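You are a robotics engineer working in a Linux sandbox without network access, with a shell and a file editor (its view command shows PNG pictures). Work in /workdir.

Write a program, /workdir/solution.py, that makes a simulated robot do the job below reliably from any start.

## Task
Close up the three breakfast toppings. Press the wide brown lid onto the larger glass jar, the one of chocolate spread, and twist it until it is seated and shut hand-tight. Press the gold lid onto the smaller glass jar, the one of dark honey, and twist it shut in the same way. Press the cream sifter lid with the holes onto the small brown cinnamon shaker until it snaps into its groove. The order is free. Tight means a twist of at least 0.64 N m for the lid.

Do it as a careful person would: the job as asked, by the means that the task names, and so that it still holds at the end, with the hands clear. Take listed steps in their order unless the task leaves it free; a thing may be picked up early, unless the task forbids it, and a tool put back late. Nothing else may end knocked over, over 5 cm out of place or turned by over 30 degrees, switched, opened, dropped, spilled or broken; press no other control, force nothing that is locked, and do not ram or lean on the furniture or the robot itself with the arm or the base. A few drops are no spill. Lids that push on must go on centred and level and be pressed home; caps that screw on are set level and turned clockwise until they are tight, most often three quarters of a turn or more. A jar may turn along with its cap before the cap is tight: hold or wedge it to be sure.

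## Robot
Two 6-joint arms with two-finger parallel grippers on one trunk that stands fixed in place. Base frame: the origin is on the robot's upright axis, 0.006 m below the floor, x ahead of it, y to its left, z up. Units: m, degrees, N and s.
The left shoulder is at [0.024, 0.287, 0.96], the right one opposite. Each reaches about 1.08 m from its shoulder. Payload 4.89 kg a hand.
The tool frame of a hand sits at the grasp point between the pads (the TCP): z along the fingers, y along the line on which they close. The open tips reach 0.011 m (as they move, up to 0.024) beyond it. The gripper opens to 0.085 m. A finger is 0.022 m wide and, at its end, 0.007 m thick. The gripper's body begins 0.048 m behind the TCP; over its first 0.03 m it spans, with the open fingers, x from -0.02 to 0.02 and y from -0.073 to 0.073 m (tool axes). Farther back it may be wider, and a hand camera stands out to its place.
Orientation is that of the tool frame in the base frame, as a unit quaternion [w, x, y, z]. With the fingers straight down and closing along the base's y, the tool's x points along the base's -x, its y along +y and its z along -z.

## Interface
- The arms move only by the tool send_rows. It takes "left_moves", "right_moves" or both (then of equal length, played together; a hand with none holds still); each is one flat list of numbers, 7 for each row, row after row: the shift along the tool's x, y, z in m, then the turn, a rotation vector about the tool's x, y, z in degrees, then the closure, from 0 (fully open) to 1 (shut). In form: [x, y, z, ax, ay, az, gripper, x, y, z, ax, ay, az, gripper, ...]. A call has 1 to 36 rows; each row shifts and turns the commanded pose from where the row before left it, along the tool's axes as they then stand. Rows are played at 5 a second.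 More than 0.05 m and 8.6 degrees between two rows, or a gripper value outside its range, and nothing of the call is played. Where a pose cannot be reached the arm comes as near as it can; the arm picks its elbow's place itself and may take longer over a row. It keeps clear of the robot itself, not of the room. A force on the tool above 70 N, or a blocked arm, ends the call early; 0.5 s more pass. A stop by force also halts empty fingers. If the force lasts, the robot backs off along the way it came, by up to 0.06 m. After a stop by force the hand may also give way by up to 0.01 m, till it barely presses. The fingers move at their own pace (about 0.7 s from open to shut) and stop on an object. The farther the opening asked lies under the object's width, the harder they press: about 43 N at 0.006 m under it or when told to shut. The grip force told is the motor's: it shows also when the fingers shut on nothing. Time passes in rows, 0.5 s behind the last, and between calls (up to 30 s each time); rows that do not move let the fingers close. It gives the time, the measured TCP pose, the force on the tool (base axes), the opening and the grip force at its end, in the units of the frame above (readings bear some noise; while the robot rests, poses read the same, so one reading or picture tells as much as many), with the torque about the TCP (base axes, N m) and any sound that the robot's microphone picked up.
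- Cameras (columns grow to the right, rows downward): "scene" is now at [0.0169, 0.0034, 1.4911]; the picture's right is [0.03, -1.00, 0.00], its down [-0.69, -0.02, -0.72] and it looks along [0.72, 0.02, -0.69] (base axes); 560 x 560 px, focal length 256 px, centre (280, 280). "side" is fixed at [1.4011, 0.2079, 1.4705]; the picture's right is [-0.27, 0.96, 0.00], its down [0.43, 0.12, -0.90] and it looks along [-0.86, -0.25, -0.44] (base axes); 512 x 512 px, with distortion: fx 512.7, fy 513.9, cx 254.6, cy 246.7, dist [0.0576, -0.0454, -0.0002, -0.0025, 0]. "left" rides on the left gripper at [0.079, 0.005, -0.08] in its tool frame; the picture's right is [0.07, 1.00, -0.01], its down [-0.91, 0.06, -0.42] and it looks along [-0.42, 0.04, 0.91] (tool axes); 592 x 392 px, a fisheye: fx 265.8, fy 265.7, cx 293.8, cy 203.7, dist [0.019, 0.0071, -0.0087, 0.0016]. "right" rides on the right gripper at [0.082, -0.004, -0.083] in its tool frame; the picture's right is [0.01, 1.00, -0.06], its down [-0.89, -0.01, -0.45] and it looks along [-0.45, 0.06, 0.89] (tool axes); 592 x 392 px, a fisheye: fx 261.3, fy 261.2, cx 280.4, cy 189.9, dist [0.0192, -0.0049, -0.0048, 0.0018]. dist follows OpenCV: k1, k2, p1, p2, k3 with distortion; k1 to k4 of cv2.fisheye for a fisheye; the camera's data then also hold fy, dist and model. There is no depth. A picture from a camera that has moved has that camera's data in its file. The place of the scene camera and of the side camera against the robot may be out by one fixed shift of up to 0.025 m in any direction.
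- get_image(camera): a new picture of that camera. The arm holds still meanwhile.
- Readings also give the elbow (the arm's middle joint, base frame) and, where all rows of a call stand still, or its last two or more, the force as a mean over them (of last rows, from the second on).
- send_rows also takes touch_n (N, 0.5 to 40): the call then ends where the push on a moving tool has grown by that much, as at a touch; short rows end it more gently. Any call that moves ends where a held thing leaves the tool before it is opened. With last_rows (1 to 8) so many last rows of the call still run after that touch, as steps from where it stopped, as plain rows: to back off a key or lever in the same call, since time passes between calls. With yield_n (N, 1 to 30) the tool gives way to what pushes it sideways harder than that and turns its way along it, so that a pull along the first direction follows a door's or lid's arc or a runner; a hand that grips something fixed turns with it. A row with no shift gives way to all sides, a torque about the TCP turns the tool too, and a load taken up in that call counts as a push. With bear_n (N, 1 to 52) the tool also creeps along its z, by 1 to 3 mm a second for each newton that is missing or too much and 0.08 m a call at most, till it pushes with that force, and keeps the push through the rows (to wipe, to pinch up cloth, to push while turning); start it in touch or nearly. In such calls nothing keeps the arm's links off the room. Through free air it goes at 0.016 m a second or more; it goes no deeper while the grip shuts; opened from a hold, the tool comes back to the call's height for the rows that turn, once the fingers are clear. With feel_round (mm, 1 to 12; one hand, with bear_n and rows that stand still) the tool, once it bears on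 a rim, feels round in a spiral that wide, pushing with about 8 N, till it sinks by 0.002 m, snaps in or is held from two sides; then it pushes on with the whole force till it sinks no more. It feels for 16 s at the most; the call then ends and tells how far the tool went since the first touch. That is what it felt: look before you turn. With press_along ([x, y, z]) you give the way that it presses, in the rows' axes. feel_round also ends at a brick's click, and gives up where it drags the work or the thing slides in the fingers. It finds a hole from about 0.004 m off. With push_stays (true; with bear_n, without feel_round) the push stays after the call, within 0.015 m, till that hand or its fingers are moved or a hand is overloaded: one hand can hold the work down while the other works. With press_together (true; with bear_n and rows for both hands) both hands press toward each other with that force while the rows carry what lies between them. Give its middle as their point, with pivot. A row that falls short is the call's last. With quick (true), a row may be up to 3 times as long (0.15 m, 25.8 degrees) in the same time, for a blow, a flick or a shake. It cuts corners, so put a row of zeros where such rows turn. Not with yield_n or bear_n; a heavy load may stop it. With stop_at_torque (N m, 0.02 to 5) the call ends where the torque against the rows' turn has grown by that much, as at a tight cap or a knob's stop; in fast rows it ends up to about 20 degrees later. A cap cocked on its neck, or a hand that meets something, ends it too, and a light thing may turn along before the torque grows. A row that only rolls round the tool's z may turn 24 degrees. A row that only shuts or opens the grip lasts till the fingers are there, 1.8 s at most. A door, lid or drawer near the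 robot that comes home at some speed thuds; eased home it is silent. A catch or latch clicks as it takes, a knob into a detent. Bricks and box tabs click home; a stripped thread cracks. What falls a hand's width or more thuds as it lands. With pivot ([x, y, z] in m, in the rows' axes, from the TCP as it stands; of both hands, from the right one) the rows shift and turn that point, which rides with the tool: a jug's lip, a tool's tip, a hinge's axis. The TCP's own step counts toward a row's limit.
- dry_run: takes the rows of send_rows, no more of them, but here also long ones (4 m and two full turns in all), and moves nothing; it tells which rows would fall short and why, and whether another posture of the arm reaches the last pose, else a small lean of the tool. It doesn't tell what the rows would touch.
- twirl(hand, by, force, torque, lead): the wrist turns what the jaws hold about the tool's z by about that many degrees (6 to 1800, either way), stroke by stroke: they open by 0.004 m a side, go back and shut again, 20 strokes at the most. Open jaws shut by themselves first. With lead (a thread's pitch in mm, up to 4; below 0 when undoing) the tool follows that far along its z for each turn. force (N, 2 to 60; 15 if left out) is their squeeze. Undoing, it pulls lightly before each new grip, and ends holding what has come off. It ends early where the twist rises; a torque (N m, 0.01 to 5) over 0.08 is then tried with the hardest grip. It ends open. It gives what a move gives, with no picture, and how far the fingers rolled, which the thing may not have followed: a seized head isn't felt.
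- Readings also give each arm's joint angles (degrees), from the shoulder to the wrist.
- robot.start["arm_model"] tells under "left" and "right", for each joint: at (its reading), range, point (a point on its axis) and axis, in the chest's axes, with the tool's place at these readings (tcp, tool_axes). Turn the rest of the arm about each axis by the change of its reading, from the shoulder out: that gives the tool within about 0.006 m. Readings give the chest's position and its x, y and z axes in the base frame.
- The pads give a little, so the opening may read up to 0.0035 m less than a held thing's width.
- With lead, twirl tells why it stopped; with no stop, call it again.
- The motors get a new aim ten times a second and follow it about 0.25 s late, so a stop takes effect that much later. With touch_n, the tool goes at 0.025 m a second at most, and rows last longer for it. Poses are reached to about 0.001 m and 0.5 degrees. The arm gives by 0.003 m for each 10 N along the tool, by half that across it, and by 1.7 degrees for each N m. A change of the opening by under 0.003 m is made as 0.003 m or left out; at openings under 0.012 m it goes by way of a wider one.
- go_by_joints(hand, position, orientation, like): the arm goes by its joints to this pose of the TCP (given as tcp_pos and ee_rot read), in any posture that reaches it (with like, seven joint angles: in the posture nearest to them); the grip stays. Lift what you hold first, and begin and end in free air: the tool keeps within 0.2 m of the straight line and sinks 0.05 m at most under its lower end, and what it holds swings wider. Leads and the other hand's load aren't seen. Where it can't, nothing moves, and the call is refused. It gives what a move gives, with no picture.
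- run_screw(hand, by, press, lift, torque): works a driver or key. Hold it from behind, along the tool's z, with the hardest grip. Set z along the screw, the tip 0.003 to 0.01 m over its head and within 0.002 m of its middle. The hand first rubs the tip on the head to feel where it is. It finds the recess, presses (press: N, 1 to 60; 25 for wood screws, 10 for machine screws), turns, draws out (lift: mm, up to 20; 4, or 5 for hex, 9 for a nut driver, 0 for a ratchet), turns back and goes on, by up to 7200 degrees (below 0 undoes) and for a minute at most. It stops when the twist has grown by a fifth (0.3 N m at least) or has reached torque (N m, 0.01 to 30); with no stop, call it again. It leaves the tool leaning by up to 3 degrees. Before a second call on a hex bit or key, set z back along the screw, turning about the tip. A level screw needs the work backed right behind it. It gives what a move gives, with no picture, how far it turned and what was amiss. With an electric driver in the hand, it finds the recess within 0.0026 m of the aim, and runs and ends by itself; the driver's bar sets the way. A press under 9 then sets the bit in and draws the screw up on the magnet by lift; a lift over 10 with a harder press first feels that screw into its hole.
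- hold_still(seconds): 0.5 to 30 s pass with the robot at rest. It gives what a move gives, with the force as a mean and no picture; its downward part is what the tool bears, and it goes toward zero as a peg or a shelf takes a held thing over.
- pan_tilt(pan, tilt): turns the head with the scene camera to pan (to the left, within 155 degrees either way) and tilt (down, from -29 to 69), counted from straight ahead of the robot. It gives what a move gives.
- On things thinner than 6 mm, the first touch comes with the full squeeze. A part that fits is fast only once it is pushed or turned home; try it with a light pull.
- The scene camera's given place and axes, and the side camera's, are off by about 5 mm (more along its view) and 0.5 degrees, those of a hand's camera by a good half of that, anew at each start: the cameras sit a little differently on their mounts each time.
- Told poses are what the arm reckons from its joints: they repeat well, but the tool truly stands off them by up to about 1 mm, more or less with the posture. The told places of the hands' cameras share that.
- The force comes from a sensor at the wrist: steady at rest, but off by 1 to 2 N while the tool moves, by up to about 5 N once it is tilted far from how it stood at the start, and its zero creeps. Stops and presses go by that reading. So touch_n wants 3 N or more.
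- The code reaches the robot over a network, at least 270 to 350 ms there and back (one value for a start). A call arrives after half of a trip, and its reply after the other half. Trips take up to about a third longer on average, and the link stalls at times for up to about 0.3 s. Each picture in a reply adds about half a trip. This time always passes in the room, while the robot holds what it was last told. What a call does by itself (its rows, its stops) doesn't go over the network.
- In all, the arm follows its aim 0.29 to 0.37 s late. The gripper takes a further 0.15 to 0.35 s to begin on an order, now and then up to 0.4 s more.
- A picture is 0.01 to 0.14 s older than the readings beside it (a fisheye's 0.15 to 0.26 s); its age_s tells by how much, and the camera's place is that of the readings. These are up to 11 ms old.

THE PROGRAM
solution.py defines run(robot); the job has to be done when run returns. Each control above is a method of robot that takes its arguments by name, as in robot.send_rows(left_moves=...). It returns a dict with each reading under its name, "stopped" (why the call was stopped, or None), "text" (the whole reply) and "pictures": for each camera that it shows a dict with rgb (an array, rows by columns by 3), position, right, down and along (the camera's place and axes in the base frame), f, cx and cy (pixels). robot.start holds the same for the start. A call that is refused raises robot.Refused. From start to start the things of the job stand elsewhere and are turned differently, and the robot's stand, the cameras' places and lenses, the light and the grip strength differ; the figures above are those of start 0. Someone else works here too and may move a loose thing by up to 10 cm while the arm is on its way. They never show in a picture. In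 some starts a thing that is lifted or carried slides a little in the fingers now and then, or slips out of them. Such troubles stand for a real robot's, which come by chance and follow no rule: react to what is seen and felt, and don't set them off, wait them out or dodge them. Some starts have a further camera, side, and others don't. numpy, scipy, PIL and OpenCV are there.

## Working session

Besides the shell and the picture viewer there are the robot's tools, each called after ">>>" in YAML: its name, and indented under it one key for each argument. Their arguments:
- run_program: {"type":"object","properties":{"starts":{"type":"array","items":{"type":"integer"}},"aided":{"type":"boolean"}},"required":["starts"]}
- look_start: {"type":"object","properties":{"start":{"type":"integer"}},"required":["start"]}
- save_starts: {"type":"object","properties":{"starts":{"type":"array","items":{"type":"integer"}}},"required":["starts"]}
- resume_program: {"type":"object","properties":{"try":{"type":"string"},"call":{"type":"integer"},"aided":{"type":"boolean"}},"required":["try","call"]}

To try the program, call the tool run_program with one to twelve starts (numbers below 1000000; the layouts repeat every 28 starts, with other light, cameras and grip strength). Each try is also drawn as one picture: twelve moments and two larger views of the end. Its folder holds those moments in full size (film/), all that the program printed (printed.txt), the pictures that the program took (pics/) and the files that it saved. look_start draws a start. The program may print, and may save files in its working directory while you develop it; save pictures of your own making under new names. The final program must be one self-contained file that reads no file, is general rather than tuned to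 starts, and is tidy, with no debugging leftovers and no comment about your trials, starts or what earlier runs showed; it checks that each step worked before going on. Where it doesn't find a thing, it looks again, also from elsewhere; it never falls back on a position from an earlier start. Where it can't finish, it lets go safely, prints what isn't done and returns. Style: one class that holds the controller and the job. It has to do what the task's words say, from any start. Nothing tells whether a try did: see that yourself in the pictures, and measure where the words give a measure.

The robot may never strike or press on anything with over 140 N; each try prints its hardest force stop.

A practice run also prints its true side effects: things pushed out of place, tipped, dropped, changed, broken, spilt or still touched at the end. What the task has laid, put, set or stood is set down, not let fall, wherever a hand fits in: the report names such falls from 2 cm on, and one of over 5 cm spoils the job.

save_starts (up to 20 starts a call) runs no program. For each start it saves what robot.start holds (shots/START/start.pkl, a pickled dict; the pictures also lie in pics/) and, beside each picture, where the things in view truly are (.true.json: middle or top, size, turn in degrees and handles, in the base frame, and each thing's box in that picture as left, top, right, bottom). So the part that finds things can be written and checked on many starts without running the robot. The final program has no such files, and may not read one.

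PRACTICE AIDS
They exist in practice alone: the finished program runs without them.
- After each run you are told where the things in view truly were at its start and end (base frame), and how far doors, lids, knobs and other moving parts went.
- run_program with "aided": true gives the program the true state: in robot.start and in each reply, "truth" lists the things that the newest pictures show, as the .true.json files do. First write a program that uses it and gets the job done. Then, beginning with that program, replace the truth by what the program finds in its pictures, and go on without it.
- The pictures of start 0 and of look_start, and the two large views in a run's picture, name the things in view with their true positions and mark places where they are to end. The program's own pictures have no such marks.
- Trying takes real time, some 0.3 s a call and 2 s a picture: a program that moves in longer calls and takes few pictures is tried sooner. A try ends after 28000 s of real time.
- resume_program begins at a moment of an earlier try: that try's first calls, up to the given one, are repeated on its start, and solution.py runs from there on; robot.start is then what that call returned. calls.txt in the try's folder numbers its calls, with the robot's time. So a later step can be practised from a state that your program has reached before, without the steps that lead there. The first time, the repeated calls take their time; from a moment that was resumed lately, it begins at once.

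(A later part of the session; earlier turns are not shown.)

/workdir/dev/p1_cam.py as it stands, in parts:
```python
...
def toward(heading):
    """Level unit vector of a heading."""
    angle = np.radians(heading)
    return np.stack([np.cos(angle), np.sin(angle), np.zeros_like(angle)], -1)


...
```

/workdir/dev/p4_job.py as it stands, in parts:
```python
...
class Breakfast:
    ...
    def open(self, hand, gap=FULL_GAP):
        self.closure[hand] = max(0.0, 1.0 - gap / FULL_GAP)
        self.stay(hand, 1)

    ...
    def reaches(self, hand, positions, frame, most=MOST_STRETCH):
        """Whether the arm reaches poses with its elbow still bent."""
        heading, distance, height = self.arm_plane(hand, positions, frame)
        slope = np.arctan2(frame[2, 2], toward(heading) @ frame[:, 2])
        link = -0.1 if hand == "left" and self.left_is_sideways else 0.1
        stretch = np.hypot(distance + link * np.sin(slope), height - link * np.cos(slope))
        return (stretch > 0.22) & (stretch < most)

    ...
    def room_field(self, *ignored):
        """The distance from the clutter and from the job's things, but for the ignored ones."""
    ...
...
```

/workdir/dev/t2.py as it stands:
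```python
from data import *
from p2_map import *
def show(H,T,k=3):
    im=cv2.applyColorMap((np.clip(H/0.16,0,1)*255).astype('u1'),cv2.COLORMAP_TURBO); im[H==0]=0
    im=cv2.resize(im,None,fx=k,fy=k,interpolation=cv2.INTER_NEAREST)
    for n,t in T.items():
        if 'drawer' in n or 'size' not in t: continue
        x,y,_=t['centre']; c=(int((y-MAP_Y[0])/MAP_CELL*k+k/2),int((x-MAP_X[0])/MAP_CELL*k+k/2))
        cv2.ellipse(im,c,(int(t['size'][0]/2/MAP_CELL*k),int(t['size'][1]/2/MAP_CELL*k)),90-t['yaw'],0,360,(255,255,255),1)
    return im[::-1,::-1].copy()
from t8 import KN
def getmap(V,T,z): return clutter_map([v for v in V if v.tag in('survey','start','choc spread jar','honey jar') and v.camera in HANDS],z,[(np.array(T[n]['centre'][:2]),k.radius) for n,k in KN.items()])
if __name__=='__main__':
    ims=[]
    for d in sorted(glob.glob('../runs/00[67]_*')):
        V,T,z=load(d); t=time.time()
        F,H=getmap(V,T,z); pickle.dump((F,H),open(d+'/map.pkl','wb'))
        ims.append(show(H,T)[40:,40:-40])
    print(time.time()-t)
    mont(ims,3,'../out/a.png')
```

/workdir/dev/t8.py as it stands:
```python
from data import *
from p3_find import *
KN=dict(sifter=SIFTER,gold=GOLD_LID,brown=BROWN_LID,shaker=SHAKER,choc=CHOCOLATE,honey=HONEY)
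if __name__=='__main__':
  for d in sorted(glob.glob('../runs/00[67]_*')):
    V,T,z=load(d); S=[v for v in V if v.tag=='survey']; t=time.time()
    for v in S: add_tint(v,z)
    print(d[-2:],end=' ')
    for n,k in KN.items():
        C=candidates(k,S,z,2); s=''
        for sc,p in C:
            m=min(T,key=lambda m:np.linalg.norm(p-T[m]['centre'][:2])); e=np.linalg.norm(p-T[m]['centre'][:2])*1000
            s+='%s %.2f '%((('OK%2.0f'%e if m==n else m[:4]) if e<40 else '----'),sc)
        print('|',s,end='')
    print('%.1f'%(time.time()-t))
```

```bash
                field = np.minimum(field, np.hypot(aside.clip(0)[..., None], over.clip(0)))
        return field

    def roomy_heading(self, thing, height, headings, wished):
        """The heading at which a hand over a thing has room, as near to a wished one as may be."""
        field, position = self.room_field(thing), np.r_[self.places[thing.name], height]
        return max(headings, key=lambda heading: min(hand_room(field, position, top_frame(heading)), 0.03)
                   - 0.00005 * abs(heading - wished))

    def jar_frames(self, place):
        """The frames, slanted where the arm needs it, in which the right hand gets over a jar."""
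        position = self.at(place, TRAVEL_HEIGHT)
        options = itertools.product((35.0, 45.0, 20.0, 0.0), (165.0, 145.0, 180.0, 125.0))
        frames = [(heading, top_frame(heading, lean)) for lean, heading in options]
        return [frame for heading, frame in frames
                if self.reaches("right", position, frame, 0.81) and heading < self.last_heading(position, frame)]

    # ------------------------------------------------------------ looking

    def view_of(self, hand, picture):
        view = make_view(hand, picture, self.position(hand), self.frame(hand), self.gap(hand))
        correct_view(view, self.mounts[hand])
        return view

    def look(self, hand):
        view = self.view_of(hand, self.robot.get_image(camera=hand)["pictures"][hand])
        add_tint(view, self.level)
        return view

    def look_round(self, hand, higher=0.0):
        """Views of the hand's side of the counter."""
        views = []
        for x, y, height, heading, lean in OUTLOOKS[hand]:
            position = self.at((x, y), height + higher)
            self.travel(hand, position, top_frame(heading, lean, heading_of(position - self.shoulders[hand])))
            views.append(self.look(hand))
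        return views

    def camera_over(self, hand, place, height, frame):
        """The TCP position that puts the camera straight over a place."""
        return self.at(place - (frame @ self.eyes[hand])[:2], height)

    def unclaimed(self, thing):
        """The cells of the map where no other thing of the job stands."""
        cells = np.ones(MAP_PLACES.shape[:2], bool)
        for name, place in self.places.items():
            if name != thing.name:
                cells &= np.linalg.norm(MAP_PLACES - place, axis=-1) > 0.05
        return cells

    def spot(self, thing, view, near, within):
        """The place at which a view shows a thing standing near a place, or None."""
        allowed = self.unclaimed(thing) & (np.linalg.norm(MAP_PLACES - near, axis=-1) < within)
        for guess in candidates(thing, [view], self.level, allowed):
            fit = fit_outline(thing, view, self.at(guess, 0.0), np.eye(3), [0.02, 0.02, 1e-6, 1e-6, 0.001])
            if fit.support > 0.45 and abs(fit.grow) < 0.003:
                return fit.foot[:2]
        return None

    def close_look(self, hand, thing, guess, frame, height):
        """Follows a guess till the camera stands straight over the thing; gives its place or None."""
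        for _ in range(3):
            frames = self.jar_frames(guess) if frame is None else [frame]
            if not frames or not self.reaches(hand, self.at(guess, height), frames[0], 0.81):
                return None
            position = self.camera_over(hand, guess, height, frames[0])
            if not self.reaches(hand, position, frames[0], 0.81):
                position = self.at(guess, height)
            self.travel(hand, position, frames[0])
            view = self.look(hand)
            place = self.spot(thing, view, guess, 0.14)
            if place is not None and np.linalg.norm(place - guess) < 0.008:
                self.close_views.append(view)
                return place
            if place is None:
                nearby = self.unclaimed(thing) & (np.linalg.norm(MAP_PLACES - guess, axis=-1) < 0.14)
                place = next(iter(candidates(thing, [view], self.level, nearby)), guess)
                if np.linalg.norm(place - guess) < 0.015:
                    return None
            guess = place
        return None

    def guesses(self, thing, views):
        """Where a thing may stand: on the counter, with bare counter round it."""
        return candidates(thing, views, self.level, self.unclaimed(thing) * island_weights(views, self.level))

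    def find(self, hand, thing, frame=None, height=TRAVEL_HEIGHT, views=None):
        """Measures where a thing stands now; where it isn't as expected, looks round for it."""
        def trials():
            if thing.name in self.places:
                yield self.places[thing.name]
            if views:
                yield from self.guesses(thing, views)
            yield from self.guesses(thing, self.look_round(hand, 0.02))

        for guess in trials():
            place = self.close_look(hand, thing, guess, frame, height)
            if place is not None:
                self.places[thing.name] = place
                return place
        self.places.pop(thing.name, None)
        raise RuntimeError(f"the {thing.name} is not to be seen")

    def touch_counter(self, hand, free):
        """The counter's height as the fingertips feel it on a bare spot."""
        room = np.minimum(ndimage.distance_transform_edt(free, MAP_CELL), 0.09)
        points = np.dstack([MAP_PLACES, np.full(free.shape, self.level + TRAVEL_HEIGHT)])
        merit = room * self.reaches(hand, points, top_frame(0.0), 0.72)
        merit -= 0.02 * np.linalg.norm(points - self.position(hand), axis=-1)
        place = MAP_PLACES[np.unravel_index(merit.argmax(), merit.shape)]
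        field = self.room_field()
        frame = top_frame(max(range(165, -30, -15),
                              key=lambda heading: min(hand_room(field, np.r_[place, 0.011], top_frame(heading)), 0.04)))
        self.travel(hand, self.at(place, TRAVEL_HEIGHT), frame)
        self.move(hand, self.at(place, 0.03), frame=frame, pace=0.03)
        if not self.feel(hand, self.at(place, -0.005), frame, pace=0.0015, force=4.0):
            raise RuntimeError("the counter is not where the cameras put it")
        level = self.position(hand)[2] - tip_reach(FULL_GAP)
        self.rise(hand, TRAVEL_HEIGHT)
        return level

    def survey(self):
        """Calibrates the hand cameras, measures the counter and maps what stands on it."""
        pictures = self.robot.start["pictures"]
        first = [self.view_of(hand, pictures[hand]) for hand in HANDS]
        self.eyes = {view.camera: view.tool.T @ (view.position - view.tcp) for view in first}
        self.level = rough_counter_height(first + [make_view("scene", pictures["scene"])])
        self.rest("right")
        views = self.look_round("left")
        self.rest("left")
        views += self.look_round("right")
        self.adopt_calibration(views, touched=False)
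        self.close_views = []
        weights = island_weights(views, self.level)
        for thing in KINDS:
            for guess in candidates(thing, views, self.level, self.unclaimed(thing) * weights)[:1]:
                self.places[thing.name] = guess
            if thing.glass:
                self.find("right", thing, views=views)
        known = [(self.places[thing.name], thing.radius) for thing in KINDS if thing.name in self.places]
        self.free, heights = clutter_map(views + self.close_views, self.level, known)
        self.clutter = distance_field(heights)
        self.level = self.touch_counter("right", self.free & (self.room_field()[..., 0] > 0))
        self.adopt_calibration(views, touched=True)

    def adopt_calibration(self, views, touched):
        mounts, level, misfit = calibrate(views, self.level, touched)
        if misfit > 0.001:
            raise RuntimeError("the hand cameras do not agree on the counter")
        self.mounts, self.level = mounts, level
        self.eyes = {view.camera: view.tool.T @ (view.position - view.tcp) for view in views}

    # ------------------------------------------------------------ handling lids

    def pick_lid(self, hand, lid, heading):
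        """Takes a lid off the counter and measures how it sits in the fingers."""
        frame, place = top_frame(heading), self.places[lid.name]
        self.travel(hand, self.at(place, TRAVEL_HEIGHT), frame)
        for height in (lid.height + 0.035, lid.grip):
            seen = self.spot(lid, self.look(hand), place, 0.14)
            if seen is None or np.linalg.norm(seen - place) > 0.012:
                self.places[lid.name] = place if seen is None else seen
                raise RuntimeError(f"the {lid.name} is no longer where it was")
            place = self.places[lid.name] = seen
            self.move(hand, self.at(place, lid.height + 0.035), frame=frame, pace=0.03)
        if self.feel(hand, self.at(place, lid.grip), frame):
            raise RuntimeError(f"the fingers met something beside the {lid.name}")
        self.shut(hand, lid)
        view = self.look(hand)
        upright = view.tool * [-1, 1, -1]
        fit = fit_outline(lid, view, self.at(view.tcp, 0.0), upright, [0.01, 0.002, 1e-6, 1e-6, 0.001])
        self.loads[hand] = SimpleNamespace(thing=lid, home=view.tcp, frame=frame, grow=fit.grow,
                                           foot=view.tool.T @ (fit.foot - view.tcp), axes=view.tool.T @ fit.axes)
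        print("  picked", lid.name, np.round(self.loads[hand].foot * 1000, 1), round(fit.grow * 1000, 2), round(fit.support, 2))  # dbg
        if fit.support < 0.35 or abs(self.loads[hand].foot[0]) > 0.005:
            raise RuntimeError(f"the {lid.name} sits badly in the fingers")

    def check_load(self, hand):
        """Measures whether the lid has slid in the fingers, and takes a small slide into account."""
        load, view = self.loads[hand], self.look(hand)
        foot, axes = view.tcp + view.tool @ load.foot, view.tool @ load.axes
        kept = fit_outline(load.thing, view, foot, axes, [1e-6, 1e-6, 1e-6, 1e-6, 0.0001], load.grow)
        slid = fit_outline(load.thing, view, foot, axes, [0.005, 0.0003, 0.004, 6.0, 0.0001], load.grow)
        print("  load", round(kept.support, 2), round(slid.support, 2), np.round(view.tool.T @ (slid.foot - foot) * 1000, 1), round(slid.tilt, 1))  # dbg
        if slid.support > kept.support + 0.12:
            load.foot, load.axes = view.tool.T @ (slid.foot - view.tcp), view.tool.T @ slid.axes
            if np.linalg.norm(slid.foot - foot) > 0.004 or abs(slid.tilt) > 4.0:
                raise RuntimeError(f"the {load.thing.name} slid in the fingers")
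        elif kept.support < 0.3:
            raise RuntimeError(f"the {load.thing.name} is not in the fingers as it was")

    def lower_lid(self, hand, vessel, heading):
        """Lowers the held lid, level and centred, till it touches; gives a gauge of its depth."""
        load, place = self.loads[hand], self.places[vessel.name]
        frame = (top_frame(heading) * [-1, 1, -1]) @ load.axes.T
        on_rim = self.at(place, vessel.height) - frame @ load.foot
        self.move(hand, self.at(on_rim, self.height(hand)), on_rim + 0.006 * UP, frame=frame, pace=0.025)
        self.move(hand, on_rim + 0.004 * UP, frame=frame)
        if not self.feel(hand, on_rim - (load.thing.overlap + 0.006) * UP, frame, pace=0.0015, force=4.0):
            raise RuntimeError(f"the {vessel.name} is not under the lid")
        return lambda: on_rim[2] - self.position(hand)[2]

    def ease_off(self, hand):
        """Takes the push off the tool."""
        self.stay(hand, 5, bear_n=1.0)

    def put_down(self, hand):
        """Sets what a hand carries down where it came from, and lets go."""
        load = self.loads.pop(hand, None)
        if load and self.gap(hand) > 0.02:
            if np.linalg.norm((self.position(hand) - load.home)[:2]) > 0.01:
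                self.travel(hand, self.at(load.home, TRAVEL_HEIGHT), load.frame)
                self.move(hand, load.home + 0.025 * UP, pace=0.03)
            self.feel(hand, load.home - 0.002 * UP, pace=0.002, force=4.0)
        self.open(hand)

    # ------------------------------------------------------------ the shaker

    def close_shaker(self):
        """Presses the sifter lid onto the shaker till it snaps."""
        headings = range(-150, 121, 15)
        self.rest("right")
        self.find("left", SHAKER, top_frame(0.0))
        self.find("left", SIFTER, top_frame(-20.0))
        self.pick_lid("left", SIFTER, self.roomy_heading(SIFTER, SIFTER.grip, headings, -20.0))
        self.places.pop(SIFTER.name)
        heading = self.roomy_heading(SHAKER, SHAKER.height + 0.02, headings, self.heading("left"))
        self.find("left", SHAKER, top_frame(heading), 0.135)
        self.check_load("left")
        depth = self.lower_lid("left", SHAKER, heading)
        print("  touch depth", round(depth() * 1000, 1))  # dbg
        self.sounds.clear()
        if depth() < 0.0018:
            self.stay("left", 4, bear_n=12.0, feel_round=3.0)
            print("  felt depth", round(depth() * 1000, 1))  # dbg
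        for force in (25.0, 40.0, 52.0):
            if not any("snap" in sound for sound in self.sounds):
                self.stay("left", 6, bear_n=force)
        self.ease_off("left")
        print("  end depth", round(depth() * 1000, 1))  # dbg
        if not any("snap" in sound for sound in self.sounds):
            raise RuntimeError("the sifter lid did not snap in")
        self.loads.pop("left")
        self.open("left")
        self.rise("left", TRAVEL_HEIGHT)
        self.look("left")  # dbg

    # ------------------------------------------------------------ the jars

    def holding_costs(self, jar, lid, spots, field):
        """For each spot, the cost and the left hand's heading of the best way to work on a jar there."""
        headings = np.arange(-75.0, -10.0, 10.0)
        costs = []
        to_lid = np.r_[self.places[lid.name], 0.0] - spots
        for heading in headings:
            side, top = side_frame(heading), top_frame(heading + 180.0)
            grips = spots + jar.grip * UP
            rooms = [hand_room(field, grips - back * side[:, 2], side) for back in (0.0, 0.035, 0.07)]
            rooms += [hand_room(field, spots + (jar.height + 0.004) * UP, top_frame(heading + 180.0 + turn))
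                      for turn in (-HALF_STROKE, 0.0, HALF_STROKE)]
            ahead, beside = to_lid @ toward(heading), to_lid @ toward(heading - 90.0)
            rooms.append(np.hypot(ahead.clip(0), np.where(ahead > 0.05, beside, beside.clip(0))) - 0.115)
            room = np.min(rooms, axis=0)
            lifted = spots + self.level * UP
            possible = ((room > 0.012) & self.reaches("left", lifted + jar.grip * UP, side)
                        & self.reaches("right", lifted + 0.15 * UP, top)
                        & self.reaches("right", lifted + OVER_HOLDING_HAND * UP - 0.082 * top[:, 0], top, 0.81))
            cost = 4.0 * (0.025 - room).clip(0) + 0.0003 * abs(heading + 45.0)
            costs.append(np.where(possible, cost, np.inf))
        return np.min(costs, axis=0), headings[np.argmin(costs, axis=0)]

    def carrying_costs(self, jar, spots, field, frame):
        """The cost of carrying a jar low over the counter from the middle spot to each other one."""
        grips = spots + (jar.height - 0.022) * UP
        floor = np.minimum(field[..., :20].min(-1), ndimage.distance_transform_edt(self.free, MAP_CELL) + 0.01)
        room = np.minimum(look_up(floor, spots) - jar.radius, hand_room(field, grips, frame))
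        middle = (len(spots) // 2,) * 2
        passable = (room > min(0.012, 0.8 * room[middle])) & self.reaches("right", grips + self.level * UP, frame, 0.81)
        costs = way_costs(np.where(passable, 0.01 + (0.03 - room).clip(0), np.inf), middle)
        return costs, 10.0 * max(0.0, 0.02 - hand_room(field, grips[middle], frame))

    def spots_round(self, jar):
        offsets = np.arange(-36, 37) * 0.01
        return level_grid(*(self.places[jar.name][:, None] + offsets), 0.0)

    def plan_carry(self, jar, spots, field, goal_costs):
        """The cheapest carry of a jar to a spot, with the spot's own cost: (cost, frame, cells)."""
        plans = [(np.inf, None, None)]
        for frame in self.jar_frames(self.places[jar.name]):
            costs, gripping = self.carrying_costs(jar, spots, field, frame)
            totals = costs + goal_costs + gripping + 0.004 * len(plans)
            goal = np.unravel_index(totals.argmin(), totals.shape)
            if np.isfinite(totals[goal]):
                plans.append((totals[goal], frame, cheapest_way(costs, goal)))
        return min(plans, key=lambda plan: plan[0])

    def carry_jar(self, jar, held, grip, frame, way):
        """Carries a jar, gripped from above at a height, a finger's breadth over the counter."""
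        self.travel("right", self.at(way[0], TRAVEL_HEIGHT), frame)
        self.move("right", self.at(way[0], jar.height + 0.035), frame=frame)
        if held is jar:
            seen = self.spot(jar, self.look("right"), way[0], 0.03)
            if seen is None or np.linalg.norm(seen - way[0]) > 0.003:
                raise RuntimeError(f"the {jar.name} is no longer where it was")
        if self.feel("right", self.at(way[0], grip), frame, force=4.0):
            raise RuntimeError(f"the fingers met the top of the {jar.name}")
        self.shut("right", held)
        self.move("right", self.at(way[0], grip + 0.006), pace=0.003)
        try:
            self.move("right", *[self.at(place, grip + 0.006) for place in way[1:]], frame=frame, pace=0.015)
            self.feel("right", self.at(way[-1], grip - 0.001), frame, pace=0.0015, force=3.0)
        finally:
            self.places[jar.name] = self.position("right")[:2]
            self.open("right")
            self.rise("right", TRAVEL_HEIGHT, pace=0.015)

    def bring_to_work(self, jar, lid):
        """Sees to it that both hands can work on a jar; gives the left hand's heading."""
        spots, field = self.spots_round(jar), self.room_field(jar)
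        costs, headings = self.holding_costs(jar, lid, spots, field)
        middle = (len(spots) // 2,) * 2
        if np.isfinite(costs[middle]):
            return headings[middle]
        _, frame, cells = self.plan_carry(jar, spots, field, 2.0 * ndimage.maximum_filter(costs, 3))
        if frame is None:
            raise RuntimeError(f"there is no room to hold the {jar.name}")
        way = [spots[cell][:2].astype(float) for cell in cells]
        print("  carry", np.round(way[0], 3), np.round(way[-1], 3), len(way))  # dbg
        self.homes.setdefault(jar.name, way[0])
        self.carry_jar(jar, jar, jar.height - 0.022, frame, way)
        return headings[cells[-1]]

    def put_back(self, jar, lid):
        """Carries a shut jar by its lid back to where it stood."""
        home = self.homes.get(jar.name)
        if home is None or np.linalg.norm(home - self.places[jar.name]) < 0.02:
            return
        spots = self.spots_round(jar)
        misses = np.linalg.norm(spots[..., :2] - home, axis=-1)
        _, frame, cells = self.plan_carry(jar, spots, self.room_field(jar), np.where(misses < 0.045, 10 * misses, np.inf))
        if frame is None:
            raise RuntimeError(f"the way back is barred for the {jar.name}")
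        corner = -tip_reach(2 * lid.radius) * frame[2, 2] + 0.011 * frame[2, 0]
        self.carry_jar(jar, lid, jar.height - lid.overlap + corner, frame, [spots[cell][:2].astype(float) for cell in cells])

    def hold_jar(self, jar, heading):
        """Grips a jar from the side with the left hand while the right camera measures it."""
        side, top = side_frame(heading), top_frame(heading + 180.0)

        def grip(back):
            return self.at(self.places[jar.name], jar.grip) - back * side[:, 2]

        def measure():
            seen = self.spot(jar, self.look("right"), self.places[jar.name], 0.03)
            if seen is None or np.linalg.norm(seen - self.places[jar.name]) > 0.01:
                raise RuntimeError(f"the {jar.name} is no longer where it was")
            self.places[jar.name] = seen
            print("  jar at", np.round(seen, 4))  # dbg

        self.rest("right")
        self.travel("left", self.at(grip(0.07), 0.19), side)
        self.move("left", self.at(grip(0.07), 0.14), frame=side)
        if self.feel("left", grip(0.07), side):
            raise RuntimeError(f"the left hand met something beside the {jar.name}")
        self.move("right", self.camera_over("right", self.places[jar.name], OVER_HOLDING_HAND, top), frame=top)
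        measure()
        self.way_out = grip(0.07)
        self.move("left", grip(0.055), frame=side)
        if self.feel("left", grip(0.003), side):
            raise RuntimeError(f"the left hand met the {jar.name} too early")
        self.shut("left", jar)
        measure()

    def release_jar(self):
        self.open("left")
        if self.way_out is not None:
            self.move("left", self.way_out, pace=0.015)
            self.way_out = None

    def set_lid_on(self, jar, lid, heading, first):
        """Fetches the lid and presses it onto the held jar's neck."""
        along = toward(heading)[:2]
        to_lid = self.places[lid.name] - self.places[jar.name]
        clear = to_lid - along * min(to_lid @ along, 0.0)
        headings = [h for h in range(-45, 166, 15) if toward(float(h))[:2] @ clear < -0.02
                    and h < self.last_heading(self.at(self.places[lid.name], 0.0), top_frame(0.0))]
        front = self.places[jar.name] + 0.09 * toward(heading - 50.0)[:2]
        pick = self.roomy_heading(lid, lid.grip, headings or [90], first)
        self.move("right", self.at(front, OVER_HOLDING_HAND - 0.02))
        self.pick_lid("right", lid, pick)
        self.travel("right", self.at(front, 0.15), top_frame(first))
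        self.check_load("right")
        depth = self.lower_lid("right", jar, first)
        print("  touch depth", round(depth() * 1000, 1))  # dbg
        if depth() < 0.003:
            self.stay("right", 4, bear_n=15.0, feel_round=4.0)
            print("  felt depth", round(depth() * 1000, 1))  # dbg
        self.stay("right", 5, bear_n=15.0)
        print("  pressed depth", round(depth() * 1000, 1))  # dbg
        if depth() < lid.overlap - 0.0065:
            self.ease_off("right")
            raise RuntimeError(f"the {lid.name} did not go onto the neck")

    def screw_down(self, jar, lid, first, last):
        """Turns the lid clockwise, stroke by stroke, till it is tight."""
        centre = self.at(self.places[jar.name], jar.height - lid.overlap + lid.grip + 0.002)
        snug, turn = False, 0.0
        for stroke in range(20):
            if stroke:
                self.open("right", 2 * lid.radius + 0.012)
                self.loads.pop("right", None)
                self.places.pop(lid.name, None)
                self.move("right", centre, frame=top_frame(first))
                zero = self.twist()
                self.shut("right", lid)
            else:
                zero = self.twist()
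            if not snug:
                count = int((first - last) / 6.0) + 1
                snug = bool(self.play("right", [[0, 0, 0, 0, 0, (first - last) / count]] * count,
                                      bear_n=10.0, stop_at_torque=0.2))
            while snug and self.heading("right") > last and self.twist() - zero < TIGHT_AIM:
                self.play("right", [[0, 0, 0, 0, 0, 2.0]] * 2)
            turn += first - self.heading("right")
            print("  stroke", stroke, round(turn), round(self.twist() - zero, 2))  # dbg
            if self.twist() - zero >= TIGHT_AIM:
                self.play("right", [[0, 0, -0.001, 0, 0, -1.2]] * 2)
                self.open("right")
                self.look("right")  # dbg
                return
        raise RuntimeError(f"the {lid.name} does not get tight")

    def close_jar(self, jar, lid):
        self.turn_left_sideways()
        self.find("right", lid, top_frame(135.0))
        self.find("right", jar)
        heading = self.bring_to_work(jar, lid)
        print("  heading", heading)  # dbg
        self.hold_jar(jar, heading)
        first = min(heading + 180.0 + HALF_STROKE, self.last_heading(self.at(self.places[jar.name], 0.0), top_frame(0.0)))
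        self.set_lid_on(jar, lid, heading, first)
        self.screw_down(jar, lid, first, heading + 180.0 - HALF_STROKE)
        self.rise("right", 0.15)
        self.release_jar()
        self.rest("right")
        self.rest("left")
        self.put_back(jar, lid)

    def run(self):
        self.homes, self.way_out = {}, None
        self.survey()
        print("level", round(self.level, 4))  # dbg
        self.close_shaker()
        self.close_jar(CHOCOLATE, BROWN_LID)
        self.close_jar(HONEY, GOLD_LID)
        self.rest("right")


def run(robot):
    Breakfast(robot).run()
E
cat > p9_log.py <<'E'


import pickle, traceback
_run = run
class Logged:
    def __init__(s, robot):
        s._r = robot; s.start = robot.start; s.Refused = robot.Refused; s.log = []; s.note('start', {}, robot.start)
    def note(s, name, kw, r):
        import sys
        f = sys._getframe(2); st = []; job = None
        while f:
            o = f.f_locals.get('self')
            if type(o).__name__ == 'Breakfast':
                job = o
                if f.f_code.co_name not in ('call', 'play', 'run'): st.append(f.f_code.co_name)
            f = f.f_back
        e = dict(name=name, kw=kw, where=st[::-1], read={k: v for k, v in r.items() if k not in ('pictures', 'text')},
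                 pics={c: {k: v for k, v in p.items() if k != 'rgb'} for c, p in r.get('pictures', {}).items()})
        if job and name == 'get_image': e.update(level=job.level, mounts=dict(job.mounts), places=dict(job.places))
        s.log.append(e)
    def __getattr__(s, name):
        def call(**kw):
            r = getattr(s._r, name)(**kw); s.note(name, kw, r); return r
        return call
def run(robot):
    L = Logged(robot)
    try: _run(L)
    except Exception: print(traceback.format_exc()[-700:])
    finally: pickle.dump(L.log, open('log.pkl', 'wb'))
E
cat > build.py <<'E'
import sys,re
mode=sys.argv[1] if len(sys.argv)>1 else 'dev'
out=[]
for p in ('p1_cam','p2_map','p3_find','p4_job'):
    for l in open(f'/workdir/dev/{p}.py'):
        if l.rstrip().endswith('# dev') or (mode=='final' and l.rstrip().endswith('# dbg')): continue
        out.append(l)
if mode!='final': out.append(open('/workdir/dev/p9_log.py').read())
if len(sys.argv)>2: out.append(open(sys.argv[2]).read())
open('/workdir/solution.py','w').write(''.join(out))
compile(''.join(out),'s','exec'); print(len(''.join(out).split('\n')),'lines')
E
python - <<'E'
s=open('p2_map.py').read()
s=s.replace('''def front_edge(free):''','''def island_weights(views, level):
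    """How much each cell of the map looks like the middle of a small thing on the counter."""
    masks, corner, cell = bare_counter(views, level)
    bare = sample(masks.max(0), ((MAP_PLACES - corner) / cell)[..., ::-1]).astype(np.float32)
    around, within = (cv2.filter2D(bare, -1, ring_kernel(*ring)) for ring in ((0.05, 0.09), (0.0, 0.02)))
    return np.clip(0.3 + 2.0 * around, 0.0, 1.0) * (1.0 - 0.7 * within)


def ring_kernel(inner, outer):
    """Takes the mean over a ring of map cells."""
    offsets = np.arange(-20, 21) * MAP_CELL
    distance = np.hypot(offsets[:, None], offsets)
    ring = (distance >= inner) & (distance <= outer)
    return (ring / ring.sum()).astype(np.float32)


def front_edge(free):''')
open('p2_map.py','w').write(s)
s=open('p3_find.py').read()
a=s.index('def ring_kernel'); b=s.index('def outline')
open('p3_find.py','w').write(s[:a]+s[b:])
E
cat > t12.py <<'E'
from data import *
from p4_job import *
from t8 import KN
from t2 import show
st=pickle.load(open('/workdir/shots/0/start.pkl','rb'))
ims=[]
for d in sorted(glob.glob('../runs/00[67]_*')):
    V,T,z=load(d); S=[v for v in V if v.tag=='survey']
    for v in S: add_tint(v,z)
    B=Breakfast(SimpleNamespace(start=st)); B.level=z; B.left_is_sideways=True; B.homes={}
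    w=island_weights(S,z); print(d[-2:],end=' ')
    for n,k in KN.items():
        C=candidates(k,S,z,w*B.unclaimed(k)); B.places[k.name]=C[0]; print(round(np.linalg.norm(C[0]-T[n]['centre'][:2])*1000),len(C),end=', ')
    B.free,H=pickle.load(open(d+'/map.pkl','rb')); B.clutter=distance_field(H); im=show(H,T)[::-1,::-1].copy()
    px=lambda p:(int((p[1]-MAP_Y[0])/MAP_CELL*3+1),int((p[0]-MAP_X[0])/MAP_CELL*3+1))
    for jar,lid,col in((CHOCOLATE,BROWN_LID,(0,255,255)),(HONEY,GOLD_LID,(255,0,255))):
        W=[B.places[jar.name]]; t=time.time()
        def cj(jar,held,grip,frame,way): W.extend(way); sw,h=swing_and_heading(frame); print(round(np.linalg.norm(sw)),round(h),end=' ')
        B.carry_jar=cj
        try: h=B.bring_to_work(jar,lid)
        except RuntimeError as e: print(e); continue
        print(h,'%.1fs'%(time.time()-t),end=' ')
        for a,b in zip(W,W[1:]): cv2.line(im,px(a),px(b),col,1)
        cv2.circle(im,px(W[-1]),int(jar.radius*600),col,1)
        for p in hand_body(.085)[0]@side_frame(h).T: cv2.circle(im,px(W[-1]+p[:2]),1,col,-1)
        B.places.pop(lid.name)
    print(); ims.append(im[::-1,::-1][60:,100:-100])
mont(ims,3,'../out/a.png')
E
python t12.py
```

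```text
28 4 1, 2 1, 3 1, 2 2, 4 3, 11 3,   carry [ 0.91  -0.035] [ 0.82  -0.125] 10
35 165 -15.0 2.4s   carry [0.77  0.045] [ 0.78  -0.135] 19
35 165 -75.0 3.0s 
31 3 3, 2 1, 1 2, 3 2, 6 3, 2 3, -45.0 2.0s   carry [ 0.675 -0.24 ] [ 0.705 -0.19 ] 6
35 165 -75.0 3.1s 
33 1 3, 4 1, 2 2, 4 2, 5 3, 3 3, -15.0 2.0s   carry [ 0.88  -0.245] [ 0.56  -0.395] 36
45 165 -35.0 3.0s 
40 3 3, 4 2, 5 1, 4 3, 4 3, 3 3,   carry [ 0.855 -0.11 ] [ 0.825 -0.14 ] 4
35 165 -25.0 3.0s   carry [0.87 0.12] [ 0.75 -0.09] 22
35 180 -15.0 2.4s 
29 3 3, 3 2, 3 1, 3 2, 2 3, 0 3, there is no room to hold the chocolate-spread jar
  carry [ 0.815 -0.19 ] [ 0.535 -0.42 ] 46
20 125 -45.0 3.0s 
30 1 3, 1 1, 2 2, 5 3, 3 3, 1 3, -65.0 2.4s   carry [ 0.85  -0.045] [ 0.66  -0.305] 42
20 180 -25.0 3.1s 
34 2 3, 3 1, 2 1, 4 3, 4 3, 4 3,   carry [ 0.885 -0.11 ] [ 0.835 -0.16 ] 6
35 165 -15.0 2.7s   carry [0.89  0.075] [ 0.76  -0.195] 28
35 180 -15.0 2.4s 
35 3 3, 3 1, 1 2, 5 3, 6 3, 4 3, -65.0 2.1s   carry [0.785 0.165] [ 0.585 -0.195] 61
35 165 -15.0 2.6s 
36 2 3, 2 1, 7 1, 2 1, 5 3, 5 3,   carry [ 0.805 -0.035] [ 0.805 -0.085] 6
35 165 -15.0 3.4s   carry [0.75  0.085] [ 0.6   -0.125] 22
35 165 -25.0 2.9s 
37 2 3, 2 1, 1 1, 5 3, 2 3, 5 3, -15.0 2.1s   carry [ 0.93  -0.065] [ 0.69  -0.225] 34
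45 145 -25.0 2.5s 
39 3 3, 1 2, 0 1, 4 3, 4 3, 6 3,   carry [0.855 0.055] [ 0.545 -0.305] 61
20 180 -25.0 2.6s   carry [ 0.8  -0.06] [ 0.74 -0.03] 7
35 165 -65.0 3.4s 
46 1 3, 2 2, 2 2, 4 2, 1 3, 3 3, there is no room to hold the chocolate-spread jar
  carry [ 0.735 -0.315] [ 0.715 -0.295] 3
35 165 -25.0 3.6s 
```

View /workdir/out/a.png

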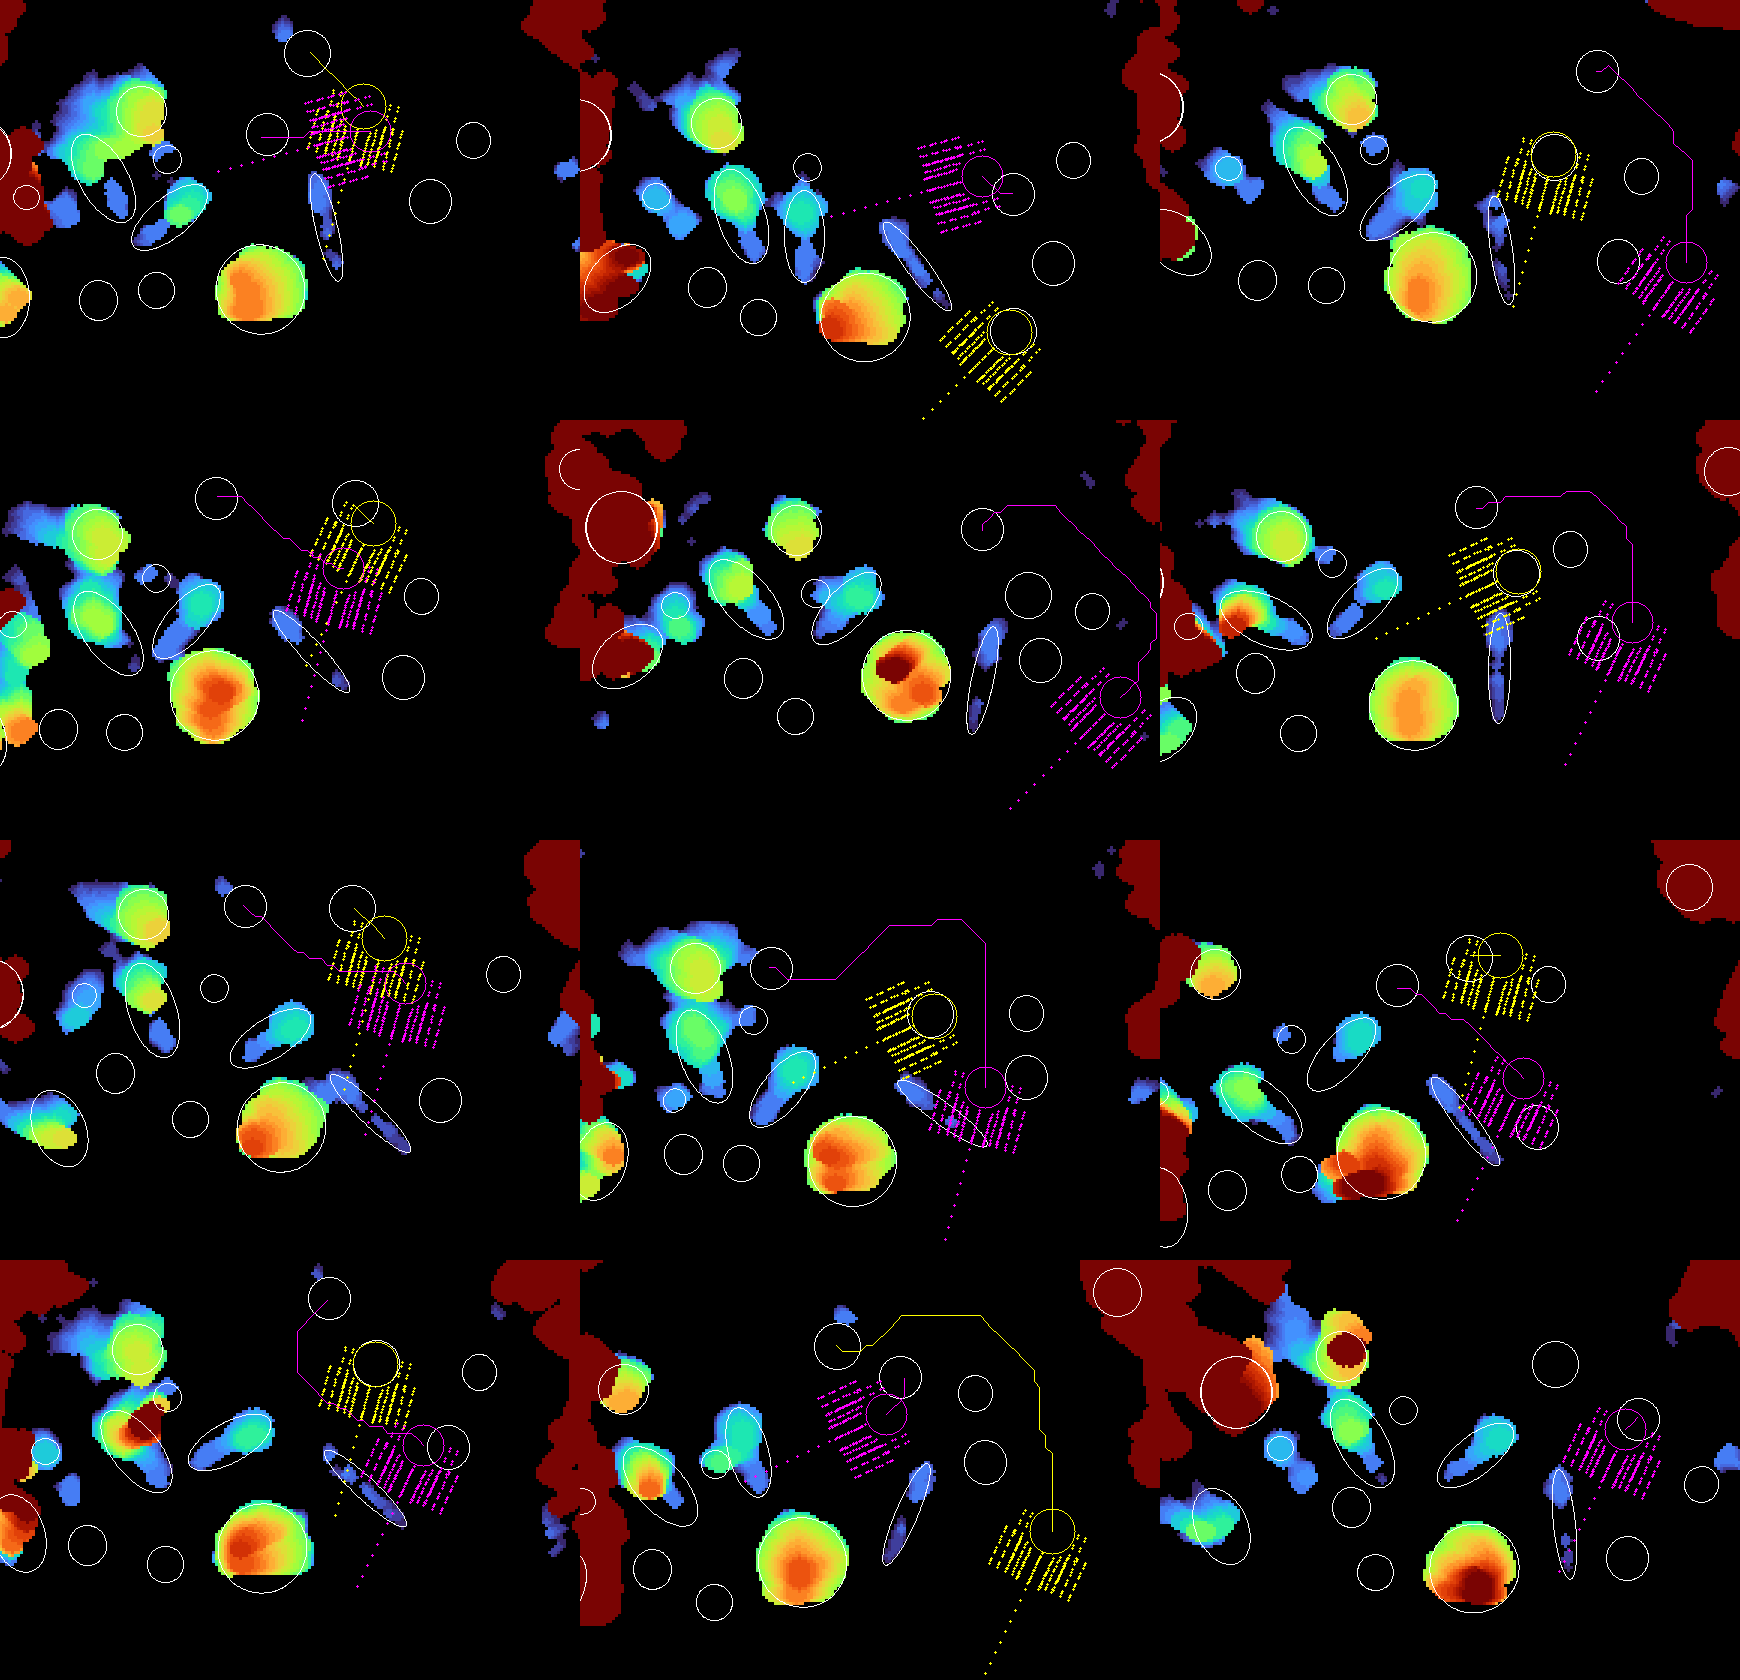

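```bash
cd /workdir/dev && python - <<'E'
s=open('p4_job.py').read()
s=s.replace("""        to_lid = np.r_[self.places[lid.name], 0.0] - spots
""","").replace("""            ahead, beside = to_lid @ toward(heading), to_lid @ toward(heading - 90.0)
            rooms.append(np.hypot(ahead.clip(0), np.where(ahead > 0.05, beside, beside.clip(0))) - 0.115)
""","").replace("def holding_costs(self, jar, lid, spots, field)","def holding_costs(self, jar, spots, field)").replace("self.holding_costs(jar, lid, spots, field)","self.holding_costs(jar, spots, self.room_field(jar, lid))")
s=s.replace('self.reaches("left", lifted + jar.grip * UP, side)','self.reaches("left", lifted + jar.grip * UP, side, 0.808)')
s=s.replace("np.arange(-75.0, -10.0, 10.0)","np.arange(-85.0, -10.0, 10.0)")
open('p4_job.py','w').write(s)
E
python t12.py | cut -c 35-
```

```text
  carry [ 0.91  -0.035] [ 0.83  -0.145] 12
.045] [ 0.78  -0.135] 19

45.0 3.1s -75.0 2.5s 
15.0 2.7s   carry [ 0.88  -0.245] [ 0.64  -0.385] 28

 carry [ 0.855 -0.11 ] [ 0.825 -0.14 ] 4
12] [ 0.73 -0.1 ] 23

15.0 3.0s   carry [ 0.815 -0.19 ] [ 0.575 -0.43 ] 42

65.0 2.6s   carry [ 0.85  -0.045] [ 0.74  -0.305] 34

 carry [ 0.885 -0.11 ] [ 0.815 -0.18 ] 8
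.075] [ 0.76  -0.195] 28

85.0 2.7s   carry [0.785 0.165] [ 0.585 -0.195] 61

 carry [ 0.805 -0.035] [ 0.815 -0.105] 8
.085] [ 0.67  -0.095] 19

15.0 2.6s   carry [ 0.93  -0.065] [ 0.7   -0.225] 34

 carry [0.855 0.055] [ 0.685 -0.045] 20
0.06] [ 0.76 -0.07] 5

 carry [ 0.825 -0.18 ] [ 0.625 -0.3  ] 22
-0.315] [ 0.705 -0.305] 4
```

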